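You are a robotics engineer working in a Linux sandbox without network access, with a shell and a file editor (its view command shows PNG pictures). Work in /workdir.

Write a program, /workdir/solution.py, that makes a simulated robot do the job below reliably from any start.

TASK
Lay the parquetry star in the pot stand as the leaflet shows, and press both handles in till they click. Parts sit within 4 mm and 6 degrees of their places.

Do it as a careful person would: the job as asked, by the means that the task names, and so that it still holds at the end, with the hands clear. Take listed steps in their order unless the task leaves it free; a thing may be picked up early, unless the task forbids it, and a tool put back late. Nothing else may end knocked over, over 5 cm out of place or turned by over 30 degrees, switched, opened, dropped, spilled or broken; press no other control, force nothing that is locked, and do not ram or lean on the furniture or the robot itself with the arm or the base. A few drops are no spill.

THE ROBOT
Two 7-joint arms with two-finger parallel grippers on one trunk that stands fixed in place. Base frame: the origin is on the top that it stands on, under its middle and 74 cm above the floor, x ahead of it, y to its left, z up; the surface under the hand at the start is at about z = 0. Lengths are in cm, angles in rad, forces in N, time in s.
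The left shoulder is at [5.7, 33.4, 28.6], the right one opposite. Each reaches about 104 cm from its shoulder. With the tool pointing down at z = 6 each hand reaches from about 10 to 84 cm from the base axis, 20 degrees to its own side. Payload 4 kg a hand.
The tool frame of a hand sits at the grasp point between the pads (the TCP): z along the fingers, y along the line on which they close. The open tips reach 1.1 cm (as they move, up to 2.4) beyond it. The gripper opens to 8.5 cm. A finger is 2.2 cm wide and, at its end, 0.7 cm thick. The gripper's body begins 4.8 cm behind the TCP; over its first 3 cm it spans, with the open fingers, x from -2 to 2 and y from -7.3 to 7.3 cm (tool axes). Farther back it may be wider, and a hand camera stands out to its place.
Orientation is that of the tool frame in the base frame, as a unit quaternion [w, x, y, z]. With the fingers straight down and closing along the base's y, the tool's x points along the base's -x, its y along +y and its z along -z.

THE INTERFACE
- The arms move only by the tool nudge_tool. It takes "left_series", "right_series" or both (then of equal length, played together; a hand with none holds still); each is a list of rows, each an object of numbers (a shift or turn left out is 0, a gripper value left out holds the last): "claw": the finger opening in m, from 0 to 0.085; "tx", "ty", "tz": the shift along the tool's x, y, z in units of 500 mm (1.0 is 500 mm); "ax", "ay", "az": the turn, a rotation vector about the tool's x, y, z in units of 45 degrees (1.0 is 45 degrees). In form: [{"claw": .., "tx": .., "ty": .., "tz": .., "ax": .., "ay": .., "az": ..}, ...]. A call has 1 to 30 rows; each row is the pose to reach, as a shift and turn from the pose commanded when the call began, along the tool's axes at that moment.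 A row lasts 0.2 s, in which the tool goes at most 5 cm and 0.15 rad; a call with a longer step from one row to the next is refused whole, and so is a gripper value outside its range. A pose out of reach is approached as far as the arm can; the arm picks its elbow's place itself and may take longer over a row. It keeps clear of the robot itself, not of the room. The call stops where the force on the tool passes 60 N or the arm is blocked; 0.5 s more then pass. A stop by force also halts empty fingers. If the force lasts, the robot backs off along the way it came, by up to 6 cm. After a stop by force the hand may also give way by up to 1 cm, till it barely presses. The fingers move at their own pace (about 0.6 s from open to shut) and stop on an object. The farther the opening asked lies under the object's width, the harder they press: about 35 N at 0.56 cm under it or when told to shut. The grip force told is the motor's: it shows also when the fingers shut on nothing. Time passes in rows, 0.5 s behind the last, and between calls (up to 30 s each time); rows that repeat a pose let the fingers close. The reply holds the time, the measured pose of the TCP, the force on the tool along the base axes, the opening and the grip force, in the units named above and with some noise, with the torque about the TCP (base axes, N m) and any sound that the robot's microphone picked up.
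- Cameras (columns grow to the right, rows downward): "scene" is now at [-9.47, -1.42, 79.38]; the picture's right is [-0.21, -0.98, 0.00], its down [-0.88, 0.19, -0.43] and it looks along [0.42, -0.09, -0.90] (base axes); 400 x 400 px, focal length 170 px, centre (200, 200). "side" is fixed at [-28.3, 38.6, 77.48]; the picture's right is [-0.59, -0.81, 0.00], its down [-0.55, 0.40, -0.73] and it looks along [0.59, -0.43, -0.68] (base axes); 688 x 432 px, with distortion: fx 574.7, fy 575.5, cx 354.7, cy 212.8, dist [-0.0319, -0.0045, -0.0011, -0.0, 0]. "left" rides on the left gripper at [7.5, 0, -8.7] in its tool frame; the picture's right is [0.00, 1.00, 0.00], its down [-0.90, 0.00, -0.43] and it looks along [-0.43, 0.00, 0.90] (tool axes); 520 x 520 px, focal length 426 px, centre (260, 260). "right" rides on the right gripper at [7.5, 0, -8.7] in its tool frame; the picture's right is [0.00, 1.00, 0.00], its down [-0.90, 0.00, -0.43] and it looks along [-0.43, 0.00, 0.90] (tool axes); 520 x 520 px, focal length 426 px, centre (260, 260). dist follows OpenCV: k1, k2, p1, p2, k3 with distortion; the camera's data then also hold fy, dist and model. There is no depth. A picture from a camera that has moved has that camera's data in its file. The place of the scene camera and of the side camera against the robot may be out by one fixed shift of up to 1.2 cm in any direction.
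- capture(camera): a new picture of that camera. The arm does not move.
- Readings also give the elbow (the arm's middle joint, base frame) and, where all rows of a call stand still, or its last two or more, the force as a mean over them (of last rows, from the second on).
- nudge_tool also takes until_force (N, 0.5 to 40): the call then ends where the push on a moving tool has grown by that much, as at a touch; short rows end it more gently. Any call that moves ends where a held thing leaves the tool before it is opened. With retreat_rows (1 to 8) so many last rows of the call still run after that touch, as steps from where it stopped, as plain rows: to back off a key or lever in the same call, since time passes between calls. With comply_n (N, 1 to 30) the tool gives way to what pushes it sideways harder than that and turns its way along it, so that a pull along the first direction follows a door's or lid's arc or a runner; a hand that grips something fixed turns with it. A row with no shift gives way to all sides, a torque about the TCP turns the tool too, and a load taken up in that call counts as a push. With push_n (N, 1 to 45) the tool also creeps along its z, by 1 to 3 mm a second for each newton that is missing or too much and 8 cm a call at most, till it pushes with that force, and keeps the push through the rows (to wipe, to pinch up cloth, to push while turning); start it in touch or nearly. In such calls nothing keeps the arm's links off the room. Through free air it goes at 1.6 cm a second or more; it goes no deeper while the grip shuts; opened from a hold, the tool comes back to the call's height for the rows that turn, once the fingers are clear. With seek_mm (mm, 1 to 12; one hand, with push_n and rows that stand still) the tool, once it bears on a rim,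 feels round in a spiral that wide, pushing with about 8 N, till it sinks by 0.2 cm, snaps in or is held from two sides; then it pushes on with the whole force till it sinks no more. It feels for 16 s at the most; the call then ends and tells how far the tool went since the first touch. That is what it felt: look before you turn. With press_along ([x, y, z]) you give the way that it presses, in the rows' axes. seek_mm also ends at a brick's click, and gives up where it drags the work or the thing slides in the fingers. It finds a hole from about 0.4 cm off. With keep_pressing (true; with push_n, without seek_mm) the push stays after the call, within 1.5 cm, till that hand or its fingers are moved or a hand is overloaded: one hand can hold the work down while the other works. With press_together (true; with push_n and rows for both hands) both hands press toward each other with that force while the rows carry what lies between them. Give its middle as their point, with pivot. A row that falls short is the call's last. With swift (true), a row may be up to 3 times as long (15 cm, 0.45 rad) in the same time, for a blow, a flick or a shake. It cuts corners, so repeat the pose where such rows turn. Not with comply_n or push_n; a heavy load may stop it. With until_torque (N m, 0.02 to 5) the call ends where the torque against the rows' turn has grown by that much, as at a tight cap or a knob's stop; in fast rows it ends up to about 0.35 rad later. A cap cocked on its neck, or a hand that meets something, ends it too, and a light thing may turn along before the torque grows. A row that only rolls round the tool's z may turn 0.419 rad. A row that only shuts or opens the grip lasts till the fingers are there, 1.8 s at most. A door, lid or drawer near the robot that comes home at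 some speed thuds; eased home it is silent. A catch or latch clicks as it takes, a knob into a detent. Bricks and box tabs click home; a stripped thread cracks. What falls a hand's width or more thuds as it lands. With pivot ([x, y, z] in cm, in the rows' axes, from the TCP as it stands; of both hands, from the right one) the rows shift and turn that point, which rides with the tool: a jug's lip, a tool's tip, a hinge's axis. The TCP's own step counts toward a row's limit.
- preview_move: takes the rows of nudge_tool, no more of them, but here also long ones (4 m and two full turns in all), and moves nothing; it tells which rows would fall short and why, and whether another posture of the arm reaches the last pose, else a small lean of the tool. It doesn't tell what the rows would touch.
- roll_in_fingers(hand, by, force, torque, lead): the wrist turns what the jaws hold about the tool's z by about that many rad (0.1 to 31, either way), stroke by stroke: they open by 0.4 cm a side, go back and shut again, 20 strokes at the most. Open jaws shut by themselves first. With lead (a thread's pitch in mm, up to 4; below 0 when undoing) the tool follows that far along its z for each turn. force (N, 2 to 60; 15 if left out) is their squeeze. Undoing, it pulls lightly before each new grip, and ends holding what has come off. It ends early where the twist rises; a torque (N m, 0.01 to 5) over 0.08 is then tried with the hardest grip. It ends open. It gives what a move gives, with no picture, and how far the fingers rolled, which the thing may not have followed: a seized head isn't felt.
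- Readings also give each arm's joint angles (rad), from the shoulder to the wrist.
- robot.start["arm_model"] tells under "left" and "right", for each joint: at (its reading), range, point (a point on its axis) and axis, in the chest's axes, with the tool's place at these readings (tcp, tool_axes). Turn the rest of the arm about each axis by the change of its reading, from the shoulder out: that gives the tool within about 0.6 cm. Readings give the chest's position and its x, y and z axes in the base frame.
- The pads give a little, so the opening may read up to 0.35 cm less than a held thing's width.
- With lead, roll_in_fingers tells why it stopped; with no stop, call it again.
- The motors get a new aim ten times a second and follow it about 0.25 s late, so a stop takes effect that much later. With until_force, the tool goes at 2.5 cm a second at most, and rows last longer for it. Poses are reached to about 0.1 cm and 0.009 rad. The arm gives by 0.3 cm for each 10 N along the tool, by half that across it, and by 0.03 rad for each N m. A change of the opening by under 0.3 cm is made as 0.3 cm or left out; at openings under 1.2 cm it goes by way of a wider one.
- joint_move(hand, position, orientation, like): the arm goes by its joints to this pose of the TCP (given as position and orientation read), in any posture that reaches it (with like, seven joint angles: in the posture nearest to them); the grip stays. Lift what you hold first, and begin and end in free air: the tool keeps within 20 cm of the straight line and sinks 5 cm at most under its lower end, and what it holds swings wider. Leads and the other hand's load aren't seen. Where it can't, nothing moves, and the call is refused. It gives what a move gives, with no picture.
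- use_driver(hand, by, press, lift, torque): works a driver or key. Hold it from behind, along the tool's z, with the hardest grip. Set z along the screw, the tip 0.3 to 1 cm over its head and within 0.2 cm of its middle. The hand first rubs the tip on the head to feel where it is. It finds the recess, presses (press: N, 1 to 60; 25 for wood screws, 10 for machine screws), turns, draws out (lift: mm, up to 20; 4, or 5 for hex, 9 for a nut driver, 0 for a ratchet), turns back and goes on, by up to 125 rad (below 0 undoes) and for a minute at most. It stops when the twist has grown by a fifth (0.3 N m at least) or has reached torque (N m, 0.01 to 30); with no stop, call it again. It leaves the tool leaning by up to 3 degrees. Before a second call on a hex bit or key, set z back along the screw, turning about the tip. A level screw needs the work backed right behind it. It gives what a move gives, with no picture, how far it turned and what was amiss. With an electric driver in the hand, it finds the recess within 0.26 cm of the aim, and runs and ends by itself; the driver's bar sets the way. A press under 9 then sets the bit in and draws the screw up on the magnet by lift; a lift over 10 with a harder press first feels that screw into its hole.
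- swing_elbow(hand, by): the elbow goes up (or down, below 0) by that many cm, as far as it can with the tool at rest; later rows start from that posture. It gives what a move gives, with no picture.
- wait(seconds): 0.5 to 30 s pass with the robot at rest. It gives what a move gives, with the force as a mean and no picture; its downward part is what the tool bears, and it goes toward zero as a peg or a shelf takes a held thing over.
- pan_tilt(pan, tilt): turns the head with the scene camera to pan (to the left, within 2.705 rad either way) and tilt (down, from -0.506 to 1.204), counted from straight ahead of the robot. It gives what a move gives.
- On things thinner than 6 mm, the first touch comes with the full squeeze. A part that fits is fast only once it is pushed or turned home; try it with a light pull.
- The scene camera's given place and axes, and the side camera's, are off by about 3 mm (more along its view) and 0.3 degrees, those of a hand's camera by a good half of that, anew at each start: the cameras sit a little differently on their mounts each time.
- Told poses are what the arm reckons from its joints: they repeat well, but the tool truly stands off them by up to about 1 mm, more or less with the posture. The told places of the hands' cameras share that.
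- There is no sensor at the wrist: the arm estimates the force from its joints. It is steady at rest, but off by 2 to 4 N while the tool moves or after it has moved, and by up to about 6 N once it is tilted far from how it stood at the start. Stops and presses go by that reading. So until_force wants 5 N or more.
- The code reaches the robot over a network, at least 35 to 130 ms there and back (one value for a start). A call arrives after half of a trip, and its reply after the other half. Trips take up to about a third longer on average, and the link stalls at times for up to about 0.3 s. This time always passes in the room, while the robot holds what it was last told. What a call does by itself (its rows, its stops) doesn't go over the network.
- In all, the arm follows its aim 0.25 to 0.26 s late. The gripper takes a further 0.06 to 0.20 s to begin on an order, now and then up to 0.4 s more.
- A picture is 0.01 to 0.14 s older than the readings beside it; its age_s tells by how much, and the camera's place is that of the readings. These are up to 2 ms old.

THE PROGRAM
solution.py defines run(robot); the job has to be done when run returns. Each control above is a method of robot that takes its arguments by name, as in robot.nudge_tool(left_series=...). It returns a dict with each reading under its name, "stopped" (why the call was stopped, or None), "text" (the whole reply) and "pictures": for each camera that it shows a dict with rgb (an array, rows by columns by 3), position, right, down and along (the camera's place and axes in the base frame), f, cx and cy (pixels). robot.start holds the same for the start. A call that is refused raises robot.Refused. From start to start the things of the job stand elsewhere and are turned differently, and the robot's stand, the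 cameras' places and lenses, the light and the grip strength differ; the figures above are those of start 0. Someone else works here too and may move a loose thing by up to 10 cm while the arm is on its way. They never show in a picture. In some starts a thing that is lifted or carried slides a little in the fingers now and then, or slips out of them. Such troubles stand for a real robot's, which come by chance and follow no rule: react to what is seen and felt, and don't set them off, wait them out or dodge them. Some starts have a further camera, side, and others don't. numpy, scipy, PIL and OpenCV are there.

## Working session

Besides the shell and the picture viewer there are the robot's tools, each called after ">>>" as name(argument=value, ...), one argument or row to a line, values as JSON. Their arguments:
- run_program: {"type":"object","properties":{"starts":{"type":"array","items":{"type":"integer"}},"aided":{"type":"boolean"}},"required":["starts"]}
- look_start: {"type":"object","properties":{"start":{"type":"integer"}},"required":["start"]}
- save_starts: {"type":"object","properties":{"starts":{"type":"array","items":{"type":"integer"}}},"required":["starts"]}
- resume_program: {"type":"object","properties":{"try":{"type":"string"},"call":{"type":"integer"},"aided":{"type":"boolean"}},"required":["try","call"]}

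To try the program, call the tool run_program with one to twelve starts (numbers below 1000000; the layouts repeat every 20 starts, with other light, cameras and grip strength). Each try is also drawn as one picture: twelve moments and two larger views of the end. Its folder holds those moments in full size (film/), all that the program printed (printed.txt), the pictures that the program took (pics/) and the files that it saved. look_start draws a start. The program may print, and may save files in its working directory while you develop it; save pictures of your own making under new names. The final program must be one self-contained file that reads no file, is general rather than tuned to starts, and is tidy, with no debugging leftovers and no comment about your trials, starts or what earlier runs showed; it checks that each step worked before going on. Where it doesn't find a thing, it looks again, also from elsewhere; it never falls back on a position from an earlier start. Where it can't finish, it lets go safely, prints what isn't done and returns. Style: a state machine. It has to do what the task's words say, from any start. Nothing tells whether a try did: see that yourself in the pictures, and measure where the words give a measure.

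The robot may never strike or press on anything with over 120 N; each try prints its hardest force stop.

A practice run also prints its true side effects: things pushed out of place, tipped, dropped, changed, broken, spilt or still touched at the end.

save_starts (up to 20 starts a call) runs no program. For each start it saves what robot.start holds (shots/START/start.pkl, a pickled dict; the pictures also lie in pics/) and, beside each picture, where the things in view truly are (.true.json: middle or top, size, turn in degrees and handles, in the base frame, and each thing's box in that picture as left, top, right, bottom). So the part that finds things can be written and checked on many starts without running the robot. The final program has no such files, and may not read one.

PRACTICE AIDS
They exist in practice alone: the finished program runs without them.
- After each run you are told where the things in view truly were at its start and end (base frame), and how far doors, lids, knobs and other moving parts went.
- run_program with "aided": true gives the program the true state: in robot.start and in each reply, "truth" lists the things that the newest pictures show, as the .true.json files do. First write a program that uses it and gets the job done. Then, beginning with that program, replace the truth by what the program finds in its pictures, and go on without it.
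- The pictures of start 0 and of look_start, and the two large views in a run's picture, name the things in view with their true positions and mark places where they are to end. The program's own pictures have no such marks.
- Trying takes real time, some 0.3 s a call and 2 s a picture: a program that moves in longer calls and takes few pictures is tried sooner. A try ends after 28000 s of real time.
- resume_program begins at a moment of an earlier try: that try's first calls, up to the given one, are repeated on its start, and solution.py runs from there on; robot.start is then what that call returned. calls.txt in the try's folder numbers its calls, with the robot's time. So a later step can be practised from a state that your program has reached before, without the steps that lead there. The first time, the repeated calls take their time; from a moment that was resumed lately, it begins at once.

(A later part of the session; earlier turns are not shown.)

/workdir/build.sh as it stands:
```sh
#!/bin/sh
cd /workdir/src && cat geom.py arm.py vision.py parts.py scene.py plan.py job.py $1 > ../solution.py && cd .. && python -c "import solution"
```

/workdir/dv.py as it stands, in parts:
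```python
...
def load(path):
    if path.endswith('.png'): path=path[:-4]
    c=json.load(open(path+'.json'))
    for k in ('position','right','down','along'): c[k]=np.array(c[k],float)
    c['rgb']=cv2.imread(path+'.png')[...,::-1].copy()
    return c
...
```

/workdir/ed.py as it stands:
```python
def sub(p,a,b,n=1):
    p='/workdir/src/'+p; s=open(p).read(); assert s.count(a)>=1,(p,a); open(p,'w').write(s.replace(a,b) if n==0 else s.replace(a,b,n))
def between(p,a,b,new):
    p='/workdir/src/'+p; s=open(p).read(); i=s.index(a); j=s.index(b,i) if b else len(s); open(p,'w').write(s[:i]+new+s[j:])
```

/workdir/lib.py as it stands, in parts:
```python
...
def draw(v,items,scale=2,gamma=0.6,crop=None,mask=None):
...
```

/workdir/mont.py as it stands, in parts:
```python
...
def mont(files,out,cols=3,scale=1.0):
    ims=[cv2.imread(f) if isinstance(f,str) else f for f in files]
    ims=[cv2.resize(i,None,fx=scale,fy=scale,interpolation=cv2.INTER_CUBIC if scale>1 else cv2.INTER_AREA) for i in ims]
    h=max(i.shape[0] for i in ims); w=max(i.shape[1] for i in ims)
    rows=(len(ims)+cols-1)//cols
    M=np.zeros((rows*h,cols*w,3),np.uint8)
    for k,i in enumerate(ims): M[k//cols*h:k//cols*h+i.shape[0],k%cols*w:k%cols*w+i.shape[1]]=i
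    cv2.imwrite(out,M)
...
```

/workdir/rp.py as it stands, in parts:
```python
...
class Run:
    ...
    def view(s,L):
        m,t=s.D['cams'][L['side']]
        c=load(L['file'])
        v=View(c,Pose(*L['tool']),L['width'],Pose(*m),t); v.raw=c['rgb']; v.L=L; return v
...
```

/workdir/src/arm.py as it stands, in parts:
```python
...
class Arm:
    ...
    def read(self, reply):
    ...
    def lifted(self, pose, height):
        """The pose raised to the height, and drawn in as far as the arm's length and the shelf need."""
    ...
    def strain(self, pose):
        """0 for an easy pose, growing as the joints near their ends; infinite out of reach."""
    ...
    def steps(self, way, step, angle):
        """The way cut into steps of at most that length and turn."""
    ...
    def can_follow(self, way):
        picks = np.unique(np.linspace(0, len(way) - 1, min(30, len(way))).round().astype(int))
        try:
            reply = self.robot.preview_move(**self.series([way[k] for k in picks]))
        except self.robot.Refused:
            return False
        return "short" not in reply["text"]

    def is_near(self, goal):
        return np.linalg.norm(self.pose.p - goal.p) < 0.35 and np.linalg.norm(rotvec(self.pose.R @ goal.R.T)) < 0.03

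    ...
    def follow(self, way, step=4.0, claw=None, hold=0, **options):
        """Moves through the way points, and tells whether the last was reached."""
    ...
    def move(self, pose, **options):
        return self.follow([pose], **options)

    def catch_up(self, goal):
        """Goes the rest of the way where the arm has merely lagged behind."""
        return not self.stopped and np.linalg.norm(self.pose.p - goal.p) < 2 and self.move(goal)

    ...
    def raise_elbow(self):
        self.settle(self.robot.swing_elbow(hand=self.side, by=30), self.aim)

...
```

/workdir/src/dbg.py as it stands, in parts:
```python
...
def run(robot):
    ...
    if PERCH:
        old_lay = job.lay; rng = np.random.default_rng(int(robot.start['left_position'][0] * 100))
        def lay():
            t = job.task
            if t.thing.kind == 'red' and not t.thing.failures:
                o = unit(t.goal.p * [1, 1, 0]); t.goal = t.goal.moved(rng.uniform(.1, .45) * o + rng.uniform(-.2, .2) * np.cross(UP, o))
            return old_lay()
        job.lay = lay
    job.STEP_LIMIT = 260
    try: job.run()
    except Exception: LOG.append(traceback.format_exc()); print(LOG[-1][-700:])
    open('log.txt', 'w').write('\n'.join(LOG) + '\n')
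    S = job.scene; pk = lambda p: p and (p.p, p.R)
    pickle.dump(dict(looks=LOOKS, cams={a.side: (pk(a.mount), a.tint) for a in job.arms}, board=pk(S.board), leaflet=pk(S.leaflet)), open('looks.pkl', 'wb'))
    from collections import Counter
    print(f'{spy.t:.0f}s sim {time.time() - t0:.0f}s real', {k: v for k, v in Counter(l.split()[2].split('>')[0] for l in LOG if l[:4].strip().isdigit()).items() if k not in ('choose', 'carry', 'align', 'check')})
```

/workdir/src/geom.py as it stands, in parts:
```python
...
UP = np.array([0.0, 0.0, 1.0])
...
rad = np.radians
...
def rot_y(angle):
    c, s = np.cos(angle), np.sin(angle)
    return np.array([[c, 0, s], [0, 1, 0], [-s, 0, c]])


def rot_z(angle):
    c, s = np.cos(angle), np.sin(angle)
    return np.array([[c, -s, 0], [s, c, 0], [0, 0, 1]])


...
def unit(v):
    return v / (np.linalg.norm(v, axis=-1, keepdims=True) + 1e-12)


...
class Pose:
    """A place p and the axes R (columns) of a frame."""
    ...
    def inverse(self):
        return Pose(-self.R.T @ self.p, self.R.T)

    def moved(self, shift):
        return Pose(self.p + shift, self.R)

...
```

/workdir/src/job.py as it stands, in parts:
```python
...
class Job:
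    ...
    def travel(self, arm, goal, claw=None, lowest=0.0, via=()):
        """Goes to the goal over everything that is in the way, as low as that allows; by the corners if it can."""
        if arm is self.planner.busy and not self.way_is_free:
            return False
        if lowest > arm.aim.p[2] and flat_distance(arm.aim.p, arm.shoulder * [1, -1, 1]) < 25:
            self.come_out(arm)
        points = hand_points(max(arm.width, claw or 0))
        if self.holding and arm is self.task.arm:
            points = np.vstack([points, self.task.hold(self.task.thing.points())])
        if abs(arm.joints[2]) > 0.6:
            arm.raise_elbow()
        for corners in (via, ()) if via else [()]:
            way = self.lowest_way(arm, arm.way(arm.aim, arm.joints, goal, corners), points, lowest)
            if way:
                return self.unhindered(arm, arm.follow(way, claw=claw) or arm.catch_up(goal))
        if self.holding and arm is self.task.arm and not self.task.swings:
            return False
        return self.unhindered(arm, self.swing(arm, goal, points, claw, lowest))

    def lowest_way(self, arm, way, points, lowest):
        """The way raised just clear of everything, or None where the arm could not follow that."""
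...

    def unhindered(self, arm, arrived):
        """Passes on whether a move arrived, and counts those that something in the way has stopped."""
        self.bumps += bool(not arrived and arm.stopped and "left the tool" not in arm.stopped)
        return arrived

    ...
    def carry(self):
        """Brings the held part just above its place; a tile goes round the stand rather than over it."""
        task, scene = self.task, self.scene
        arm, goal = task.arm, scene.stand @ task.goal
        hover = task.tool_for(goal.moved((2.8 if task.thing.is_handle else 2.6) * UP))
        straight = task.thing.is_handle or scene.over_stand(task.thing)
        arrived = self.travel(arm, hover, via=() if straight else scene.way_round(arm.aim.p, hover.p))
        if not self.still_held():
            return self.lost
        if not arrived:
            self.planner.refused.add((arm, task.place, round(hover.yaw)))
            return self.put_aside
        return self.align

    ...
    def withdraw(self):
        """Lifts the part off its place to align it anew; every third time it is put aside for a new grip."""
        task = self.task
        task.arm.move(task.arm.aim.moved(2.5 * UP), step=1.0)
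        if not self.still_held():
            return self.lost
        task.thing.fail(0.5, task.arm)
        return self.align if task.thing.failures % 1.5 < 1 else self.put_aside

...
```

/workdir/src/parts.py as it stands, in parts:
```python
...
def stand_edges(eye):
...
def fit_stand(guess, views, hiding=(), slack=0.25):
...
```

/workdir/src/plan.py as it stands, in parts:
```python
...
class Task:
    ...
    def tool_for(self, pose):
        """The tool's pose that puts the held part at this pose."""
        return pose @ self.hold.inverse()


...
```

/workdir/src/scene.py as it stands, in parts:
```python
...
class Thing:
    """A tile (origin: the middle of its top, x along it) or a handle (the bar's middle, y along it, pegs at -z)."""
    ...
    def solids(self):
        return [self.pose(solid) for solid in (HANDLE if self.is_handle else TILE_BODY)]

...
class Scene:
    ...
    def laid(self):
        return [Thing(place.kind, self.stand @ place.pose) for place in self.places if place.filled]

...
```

```bash
cd /workdir && cat > e1.py <<'E'
from ed import *
sub('job.py','''        if abs(arm.joints[2]) > 0.6:
            arm.raise_elbow()
        for corners in (via, ()) if via else [()]:
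            way = self.lowest_way(arm, arm.way(arm.aim, arm.joints, goal, corners), points, lowest)
            if way:
                return self.unhindered(arm, arm.follow(way, claw=claw) or arm.catch_up(goal))
''','''        if abs(arm.joints[2]) > 0.6:
            arm.raise_elbow()
        for corners in (via, ()) if via else [()]:
            way = self.lowest_way(arm, arm.way(arm.aim, arm.joints, goal, corners), points, lowest)
            if way:
                return self.unhindered(arm, arm.follow(way, claw=claw) or arm.catch_up(goal))
        if not arm.can_rise(arm.aim) and self.come_free(arm, points):
            return self.travel(arm, goal, claw, lowest, via)
''')
sub('job.py','''    def unhindered(self''','''    def come_free(self, arm, points):
        """Edges a hand that the robot's own body keeps from rising to where it can, and tells whether it is there."""
        room, side = self.scene.room(), np.sign(arm.shoulder[1])
        gap = min(0.5, room.gap(arm.aim(points)) - 0.05)
        for length, (x, y, z) in itertools.product((3, 6, 10), ((1, 1, 1), (1, 0, 1), (0, 1, 1), (1, 1, 0.3))):
            pose = arm.aim.moved(length * np.array([x, side * y, z]))
            swept = np.vstack([step(points) for step in arm.steps([pose], 1.0, 1.0)])
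            if room.gap(swept) > gap and arm.can_rise(pose):
                return self.unhindered(arm, arm.move(pose, until_force=15)) and arm.can_rise(arm.aim)
        return False

    def unhindered(self''')
sub('arm.py','''    def is_near(self''','''    def can_rise(self, pose):
        return self.can_follow([pose, self.lifted(pose, 14)])

    def is_near(self''')
sub('job.py','''        """Brings the held part just above its place; a tile goes round the stand rather than over it."""
        task, scene = self.task, self.scene
        arm, goal = task.arm, scene.stand @ task.goal
        hover = task.tool_for(goal.moved((2.8 if task.thing.is_handle else 2.6) * UP))
''','''        """Brings the held part just above its place; a tile goes round the stand rather than over it.

        A handle stops a little outside its tab, which it would otherwise hide from the camera."""
        task, scene = self.task, self.scene
        arm, goal = task.arm, scene.stand @ task.goal
        hover = task.tool_for(goal.moved((2.8 if task.thing.is_handle else 2.6) * UP))
        outside = hover.moved(2.4 * unit((goal.p - scene.stand.p) * [1, 1, 0]))
        if task.thing.is_handle and arm.strain(outside) < np.inf:
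            hover = outside
''')
sub('job.py','''        return self.align if task.thing.failures % 1.5 < 1 else self.put_aside''','''        return self.carry if task.thing.failures % 1.5 < 1 else self.put_aside''')
E
python e1.py && ./build.sh dbg.py && grep -n "def room" -A10 src/scene.py | head -3
```

```text
147:    def room(self, without=None, full_holders=False):
148-        """The obstacles; with full_holders, a handle is taken to stand in each holder, seen there or not."""
149-        top = HOLDER_TOP + full_holders * (COLLAR + BAR_WIDTH / 2)
```

>>> resume_program(
  try="037_start554",
  call=518,
  aided=true,
)

```text
start 554: the program ran to its end; ended at 768 s after 3 calls; force stops 0; side effects: none; picture: runs/039_start554/film.png
truly, at the start (base frame, cm): cream diamond middle [35.9, 27.1, 1.2], turned 73.0 degrees; black diamond middle [27.9, 8.0, 1.6], turned 101.0 degrees; cream diamond middle [23.2, -33.7, 1.6], turned -14.0 degrees; black diamond middle [32.0, -27.1, 1.6], turned 24.0 degrees; cream diamond middle [45.1, 6.2, 1.6], turned 90.0 degrees; black diamond middle [45.0, -35.4, 1.6], turned -11.0 degrees; red diamond middle [46.0, 14.4, 1.4], turned -89.0 degrees; red diamond middle [26.1, 16.4, 1.6], turned 13.0 degrees; red diamond middle [38.0, 14.6, 1.6], turned -164.0 degrees; red diamond middle [23.2, -26.5, 1.6], turned -14.0 degrees; red diamond middle [40.8, -26.5, 1.6], turned -8.0 degrees; red diamond middle [32.0, -34.3, 1.6], turned 24.0 degrees; bar handle middle [32.0, 21.2, 3.5], turned -90.0 degrees; bar handle middle [23.1, -46.1, 1.0], turned -91.0 degrees; parquetry leaflet middle [60.3, -7.0, 13.3], turned -91.0 degrees; pot stand middle [32.0, -10.0, 1.8], turned -90.0 degrees
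truly, at the end (base frame, cm): cream diamond middle [28.9, -8.2, 2.6], turned -30.0 degrees; black diamond middle [32.0, -6.3, 2.6], turned 90.0 degrees; cream diamond middle [32.0, -13.6, 2.6], turned -90.0 degrees; black diamond middle [28.9, -11.8, 2.6], turned 30.0 degrees; cream diamond middle [35.0, -8.2, 2.6], turned 30.0 degrees; black diamond middle [35.2, -11.8, 2.6], turned -30.0 degrees; red diamond middle [38.3, -9.9, 2.6], turned 90.0 degrees; red diamond middle [28.8, -4.6, 2.6], turned 30.0 degrees; red diamond middle [35.1, -4.6, 2.6], turned 150.0 degrees; red diamond middle [28.8, -15.4, 2.6], turned -30.0 degrees; red diamond middle [35.1, -15.5, 2.6], turned 31.0 degrees; red diamond middle [25.8, -9.9, 2.6], turned 90.0 degrees; bar handle middle [27.0, -27.1, 1.5], turned 134.0 degrees; bar handle middle [23.1, -46.1, 1.0], turned -91.0 degrees; pot stand middle [32.0, -10.0, 1.8], turned -90.0 degrees; parquetry project board middle [32.0, -10.0, 1.2], turned -90.0 degrees
EXC , side = self.scene.room(), np.sign(arm.shoulder[1])
                 ~~~~~~~~~~~~~~~^^
  File "solution.py", line 1028, in room
    solids = [self.board(prism(BOARD, -BOARD_TOP)), self.leaflet(LEAFLET),
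              ~~~~~~~~~~^^^^^^^^^^^^^^^^^^^^^^^^^^
TypeError: 'NoneType' object is not callable

.travel(arm, hand_down(p, arm.aim.yaw + arm.bearing(p) - arm.bearing(arm.aim.p)))
    ~~~~~~~~~~~^^^^^^^^^^^^^^^^^^^^^^^^^^^^^^^^^^^^^^^^^^^^^^^^^^^^^^^^^^^^^^^^^^^^^^^^^^
  File "solution.py", line 1566, in travel
    if not arm.can_rise(arm.aim) and self.come_free(arm, points):
                                     ~~~~~~~~~~~~~~^^^^^^^^^^^^^
  File "solution.py", line 1589, in come_free
    room, side = self.scene.room(), np.sign(arm.shoulder[1])
                 ~~~~~~~~~~~~~~~^^
  File "solution.py", line 1028, in room
    solids = [self.board(prism(BOARD, -BOARD_TOP)), self.leaflet(LEAFLET),
              ~~~~~~~~~~^^^^^^^^^^^^^^^^^^^^^^^^^^
TypeError: 'NoneType' object is not callable

768s sim 1s real {'retract': 1}
```

```bash
cd /workdir && cat > e1.py <<'E'
from ed import *
sub('job.py','''        if not arm.can_rise(arm.aim) and self.come_free(arm, points):''','''        if self.scene.stand and not arm.can_rise(arm.aim) and self.come_free(arm, points):''')
import pickle
D=pickle.load(open('runs/037_start554/looks.pkl','rb'))
L=[l for l in D['looks'] if l['n']==515][0]
s=open('src/dbg.py').read()
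pk=lambda p: f'Pose({p[0].tolist()}, np.array({p[1].tolist()}))'
pre=f"    job.scene.board, job.scene.leaflet, job.scene.stand = {pk(D['board'])}, {pk(D['leaflet'])}, {pk(L['stand'])}\n"
pre+="    job.scene.loose.append(Thing('handle', Pose([28.2,-25.9,1.5], rot_z(rad(45))@rot_y(np.pi/2))))\n"
open('src/dbg2.py','w').write(s.replace("    job.STEP_LIMIT = 260\n",pre+"    job.STEP_LIMIT = 260\n"))
E
python e1.py && ./build.sh dbg2.py
```

```text
(no output)
```

>>> resume_program(
  try="037_start554",
  call=518,
  aided=true,
)

```text
start 554: the program ran to its end; ended at 1154 s after 239 calls; force stops 0; side effects: none; picture: runs/040_start554/film.png
truly, at the start (base frame, cm): cream diamond middle [35.9, 27.1, 1.2], turned 73.0 degrees; black diamond middle [27.9, 8.0, 1.6], turned 101.0 degrees; cream diamond middle [23.2, -33.7, 1.6], turned -14.0 degrees; black diamond middle [32.0, -27.1, 1.6], turned 24.0 degrees; cream diamond middle [45.1, 6.2, 1.6], turned 90.0 degrees; black diamond middle [45.0, -35.4, 1.6], turned -11.0 degrees; red diamond middle [46.0, 14.4, 1.4], turned -89.0 degrees; red diamond middle [26.1, 16.4, 1.6], turned 13.0 degrees; red diamond middle [38.0, 14.6, 1.6], turned -164.0 degrees; red diamond middle [23.2, -26.5, 1.6], turned -14.0 degrees; red diamond middle [40.8, -26.5, 1.6], turned -8.0 degrees; red diamond middle [32.0, -34.3, 1.6], turned 24.0 degrees; bar handle middle [32.0, 21.2, 3.5], turned -90.0 degrees; bar handle middle [23.1, -46.1, 1.0], turned -91.0 degrees; parquetry leaflet middle [60.3, -7.0, 13.3], turned -91.0 degrees; pot stand middle [32.0, -10.0, 1.8], turned -90.0 degrees
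truly, at the end (base frame, cm): cream diamond middle [28.9, -8.2, 2.6], turned -30.0 degrees; black diamond middle [32.0, -6.3, 2.6], turned 90.0 degrees; cream diamond middle [32.0, -13.6, 2.6], turned -90.0 degrees; black diamond middle [28.9, -11.8, 2.6], turned 30.0 degrees; cream diamond middle [35.0, -8.2, 2.6], turned 30.0 degrees; black diamond middle [35.1, -11.8, 2.6], turned -30.0 degrees; red diamond middle [38.3, -9.9, 2.6], turned 90.0 degrees; red diamond middle [28.8, -4.6, 2.6], turned 30.0 degrees; red diamond middle [35.1, -4.6, 2.6], turned 150.0 degrees; red diamond middle [28.8, -15.4, 2.6], turned -30.0 degrees; red diamond middle [35.1, -15.5, 2.6], turned 31.0 degrees; red diamond middle [25.8, -9.9, 2.6], turned 90.0 degrees; bar handle middle [32.0, -19.8, 3.8], turned 90.0 degrees; bar handle middle [32.0, -0.2, 3.8], turned -90.0 degrees
The star is laid and both handles have clicked.
1154s sim 323s real {'retract': 1, 'survey': 1, 'inspect': 2, 'feel': 12, 'approach': 5, 'pick': 3, 'insert': 2, 'press': 2, 'put_aside': 1, 'refuse': 1}
```

```bash
cd /workdir && grep -v "feel\|choose>feel" runs/040_start554/log.txt | cut -c1-250 | uniq | head -60; cat > w7.py <<'E'
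from rp import *
R=Run('040_start554')
ims=[]
for L in R.looks:
    if L['state']=='align':
        v=R.view(L); S=R.scene(L); T=Pose(*L['tool']); t=Thing('handle',T@Pose(*L['hold']))
        hid=[*t.solids(), *(s for th in S.laid() for s in th.solids())]
        f=fit_stand(S.stand,[v],hid,.25); print(f.match,f.count,f.pose.p-S.stand.p,np.degrees(np.pi-T.tilt))
        ims.append(draw(v,[(f.pose(stand_edges(f.pose.inverse()(v.camera.p))),(0,255,0))],scale=1.3))
mont(ims,'v/a.png',2)
E
python w7.py
```

```text
   0   768s retract>survey  cpu 0.0
   2   822s survey>inspect cream:3 black:3 red:6 handle:2 cpu 42.1
    [3] preview "left hand would fall short: row 2 (row 2: the arm would meet the robot's body; short by 7.9 cm and 0.0 rad; another posture of the arm reaches the last pose)"
    [10] joint_move None dq 0.02
    [11] joint_move None dq 0.06
    [12] joint_move None dq 0.05
  44   866s inspect>choose tttttttttttt..[] cpu 3.5
 114   953s choose>approach handle [ 23.22 -44.45   1.65] left w7.0/8.3 cost 3.5 -> 13  cpu 0.0
 114   975s approach>pick err [ 0.    0.03 -0.08] yaw -0.2 tilt 72.1/72 cpu 1.7
 124   982s pick>carry  cpu 0.0
 129   986s carry>align  cpu 0.1
 131   986s align>insert err [0.03 0.12 0.03] yaw -0.2 tilt 0.2/0 hold [0.06 0.   0.03] [ 0.06  0.18 -0.15] stand [31.98 -9.81  2.5 ] -0.0 cpu 0.2
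 132   995s insert>choose  hold [0.06 0.   0.03] [ 0.06  0.18 -0.15] stand [31.98 -9.81  2.5 ] -0.0 cpu 0.0
    [135] nudge_tool stopped=stopped in row 9 (left hand): the force on the tool changed by as much as was asked; the commanded pose now lies on the row's line, as far along as the tool got heard=None F=[-1.0, 0.3, 2.0] [-1.0, -0.4, 0.8]
 137   995s choose>press  cpu 0.0
 137  1013s press>choose  cpu 0.2
    [143] nudge_tool stopped=stopped in row 10 (left hand): the force on the tool changed by as much as was asked; the commanded pose now lies on the row's line, as far along as the tool got heard=None F=[-0.9, -1.9, 0.2] [-1.0, -0.4, 0.8]
    [147] nudge_tool stopped=None heard=snap F=[-2.4, 3.5, 16.1] [-1.2, -0.3, 0.8]
 148  1013s choose>approach handle [ 25.87 -25.86   1.49] left w7.0/8.3 cost 0.2 -> [ 26.   -25.96   1.55]  cpu 0.4
 148  1026s approach>choose err [ 0.04  0.14 -0.02] yaw 0.5 tilt 90.0/91 cpu 1.3
 156  1026s choose>approach handle [ 25.85 -25.75   1.48] left w7.0/8.3 cost 0.6 -> [ 26.   -25.96   1.55]  cpu 0.6
 156  1034s approach>pick err [ 0.03  0.15 -0.03] yaw 0.5 tilt 90.0/91 cpu 1.5
 163  1042s pick>put_aside  cpu 0.0
 170  1056s put_aside>choose  cpu 0.3
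 177  1056s choose>approach handle [ 25.98 -25.95   1.64] right w7.0/8.3 cost 2.1 -> 12  cpu 0.1
 177  1066s approach>refuse err [-0.12 -0.04  0.14] yaw -0.2 tilt 90.3/91 cpu 0.1
    [181] short left [ 0.3  -0.15  0.31] 0.004 q [ 0.68 -0.41  1.16  1.89  0.38  1.43 -0.16]
 181  1066s refuse>choose  cpu 0.0
 181  1066s choose>approach handle [ 25.98 -25.95   1.64] right w7.0/8.3 cost 3.7 -> 12  cpu 0.0
 181  1079s approach>pick err [-0.12 -0.04  0.14] yaw -0.2 tilt 90.3/91 cpu 1.1
 190  1089s pick>carry  cpu 0.0
 200  1095s carry>align  cpu 0.1
 202  1095s align>insert err [-0.08  0.06 -0.06] yaw -0.3 tilt 0.7/1 hold [0.2  0.03 0.05] [-0.31 -0.4   0.04] stand [31.92 -9.95  2.57] 0.0 cpu 0.2
 203  1108s insert>choose  hold [0.2  0.03 0.05] [-0.31 -0.4   0.04] stand [31.92 -9.95  2.57] 0.0 cpu 0.0
 214  1108s choose>press  cpu 0.0
 214  1127s press>choose  cpu 0.2
    [220] nudge_tool stopped=stopped in row 11 (right hand): the force on the tool changed by as much as was asked; the commanded pose now lies on the row's line, as far along as the tool got heard=None F=[0.8, -1.0, -0.9] [-1.4, -0.5, -0.3]
    [224] nudge_tool stopped=None heard=snap F=[0.8, -1.0, -0.8] [-4.0, -2.3, 18.9]
 225  1127s choose>inspect  cpu 0.0
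 225  1143s inspect>choose DDDDDDDDDDDDDD[] cpu 2.8
 236  1143s choose>finish  cpu 0.0
0.7611541499665302 38 [ 0.06  0.17 -0.09] 52.006342300272564
0.9327961841302191 28 [ 0.03 -0.04  0.01] 51.752663985545
```

View /workdir/v/a.png

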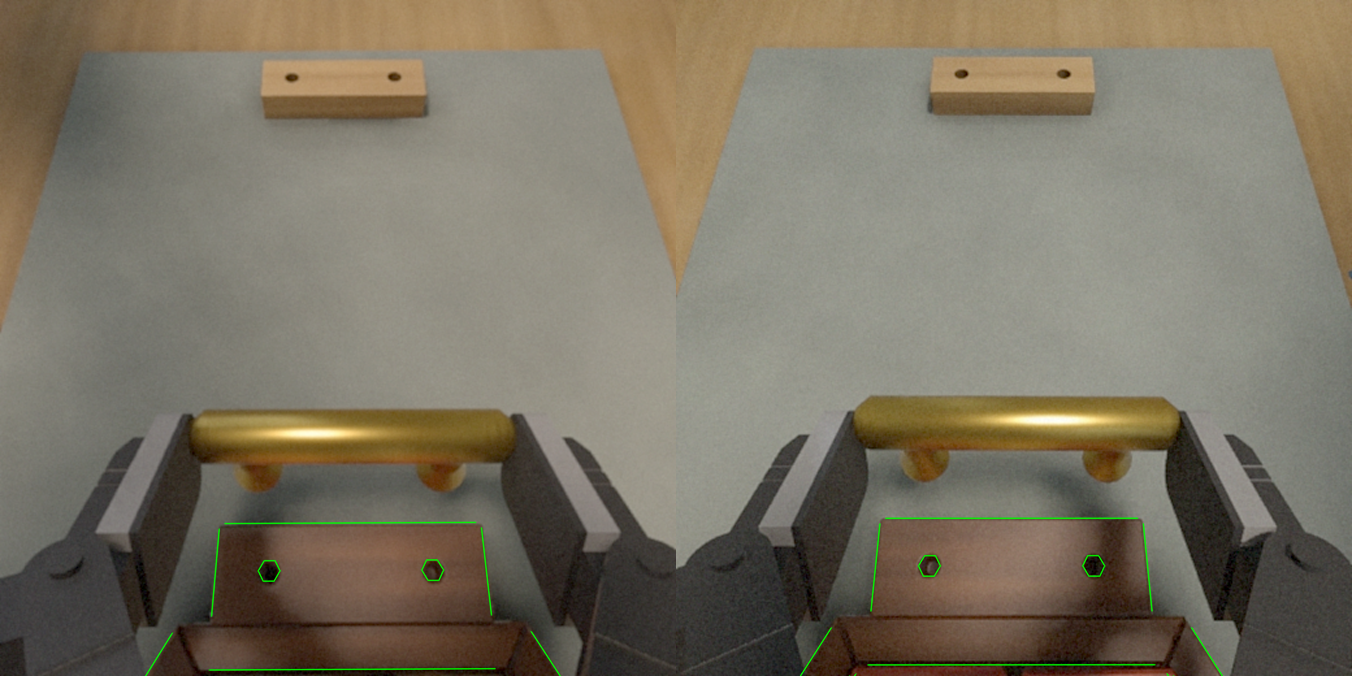

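```bash
cd /workdir && ./build.sh dbg.py
```

```text
(no output)
```

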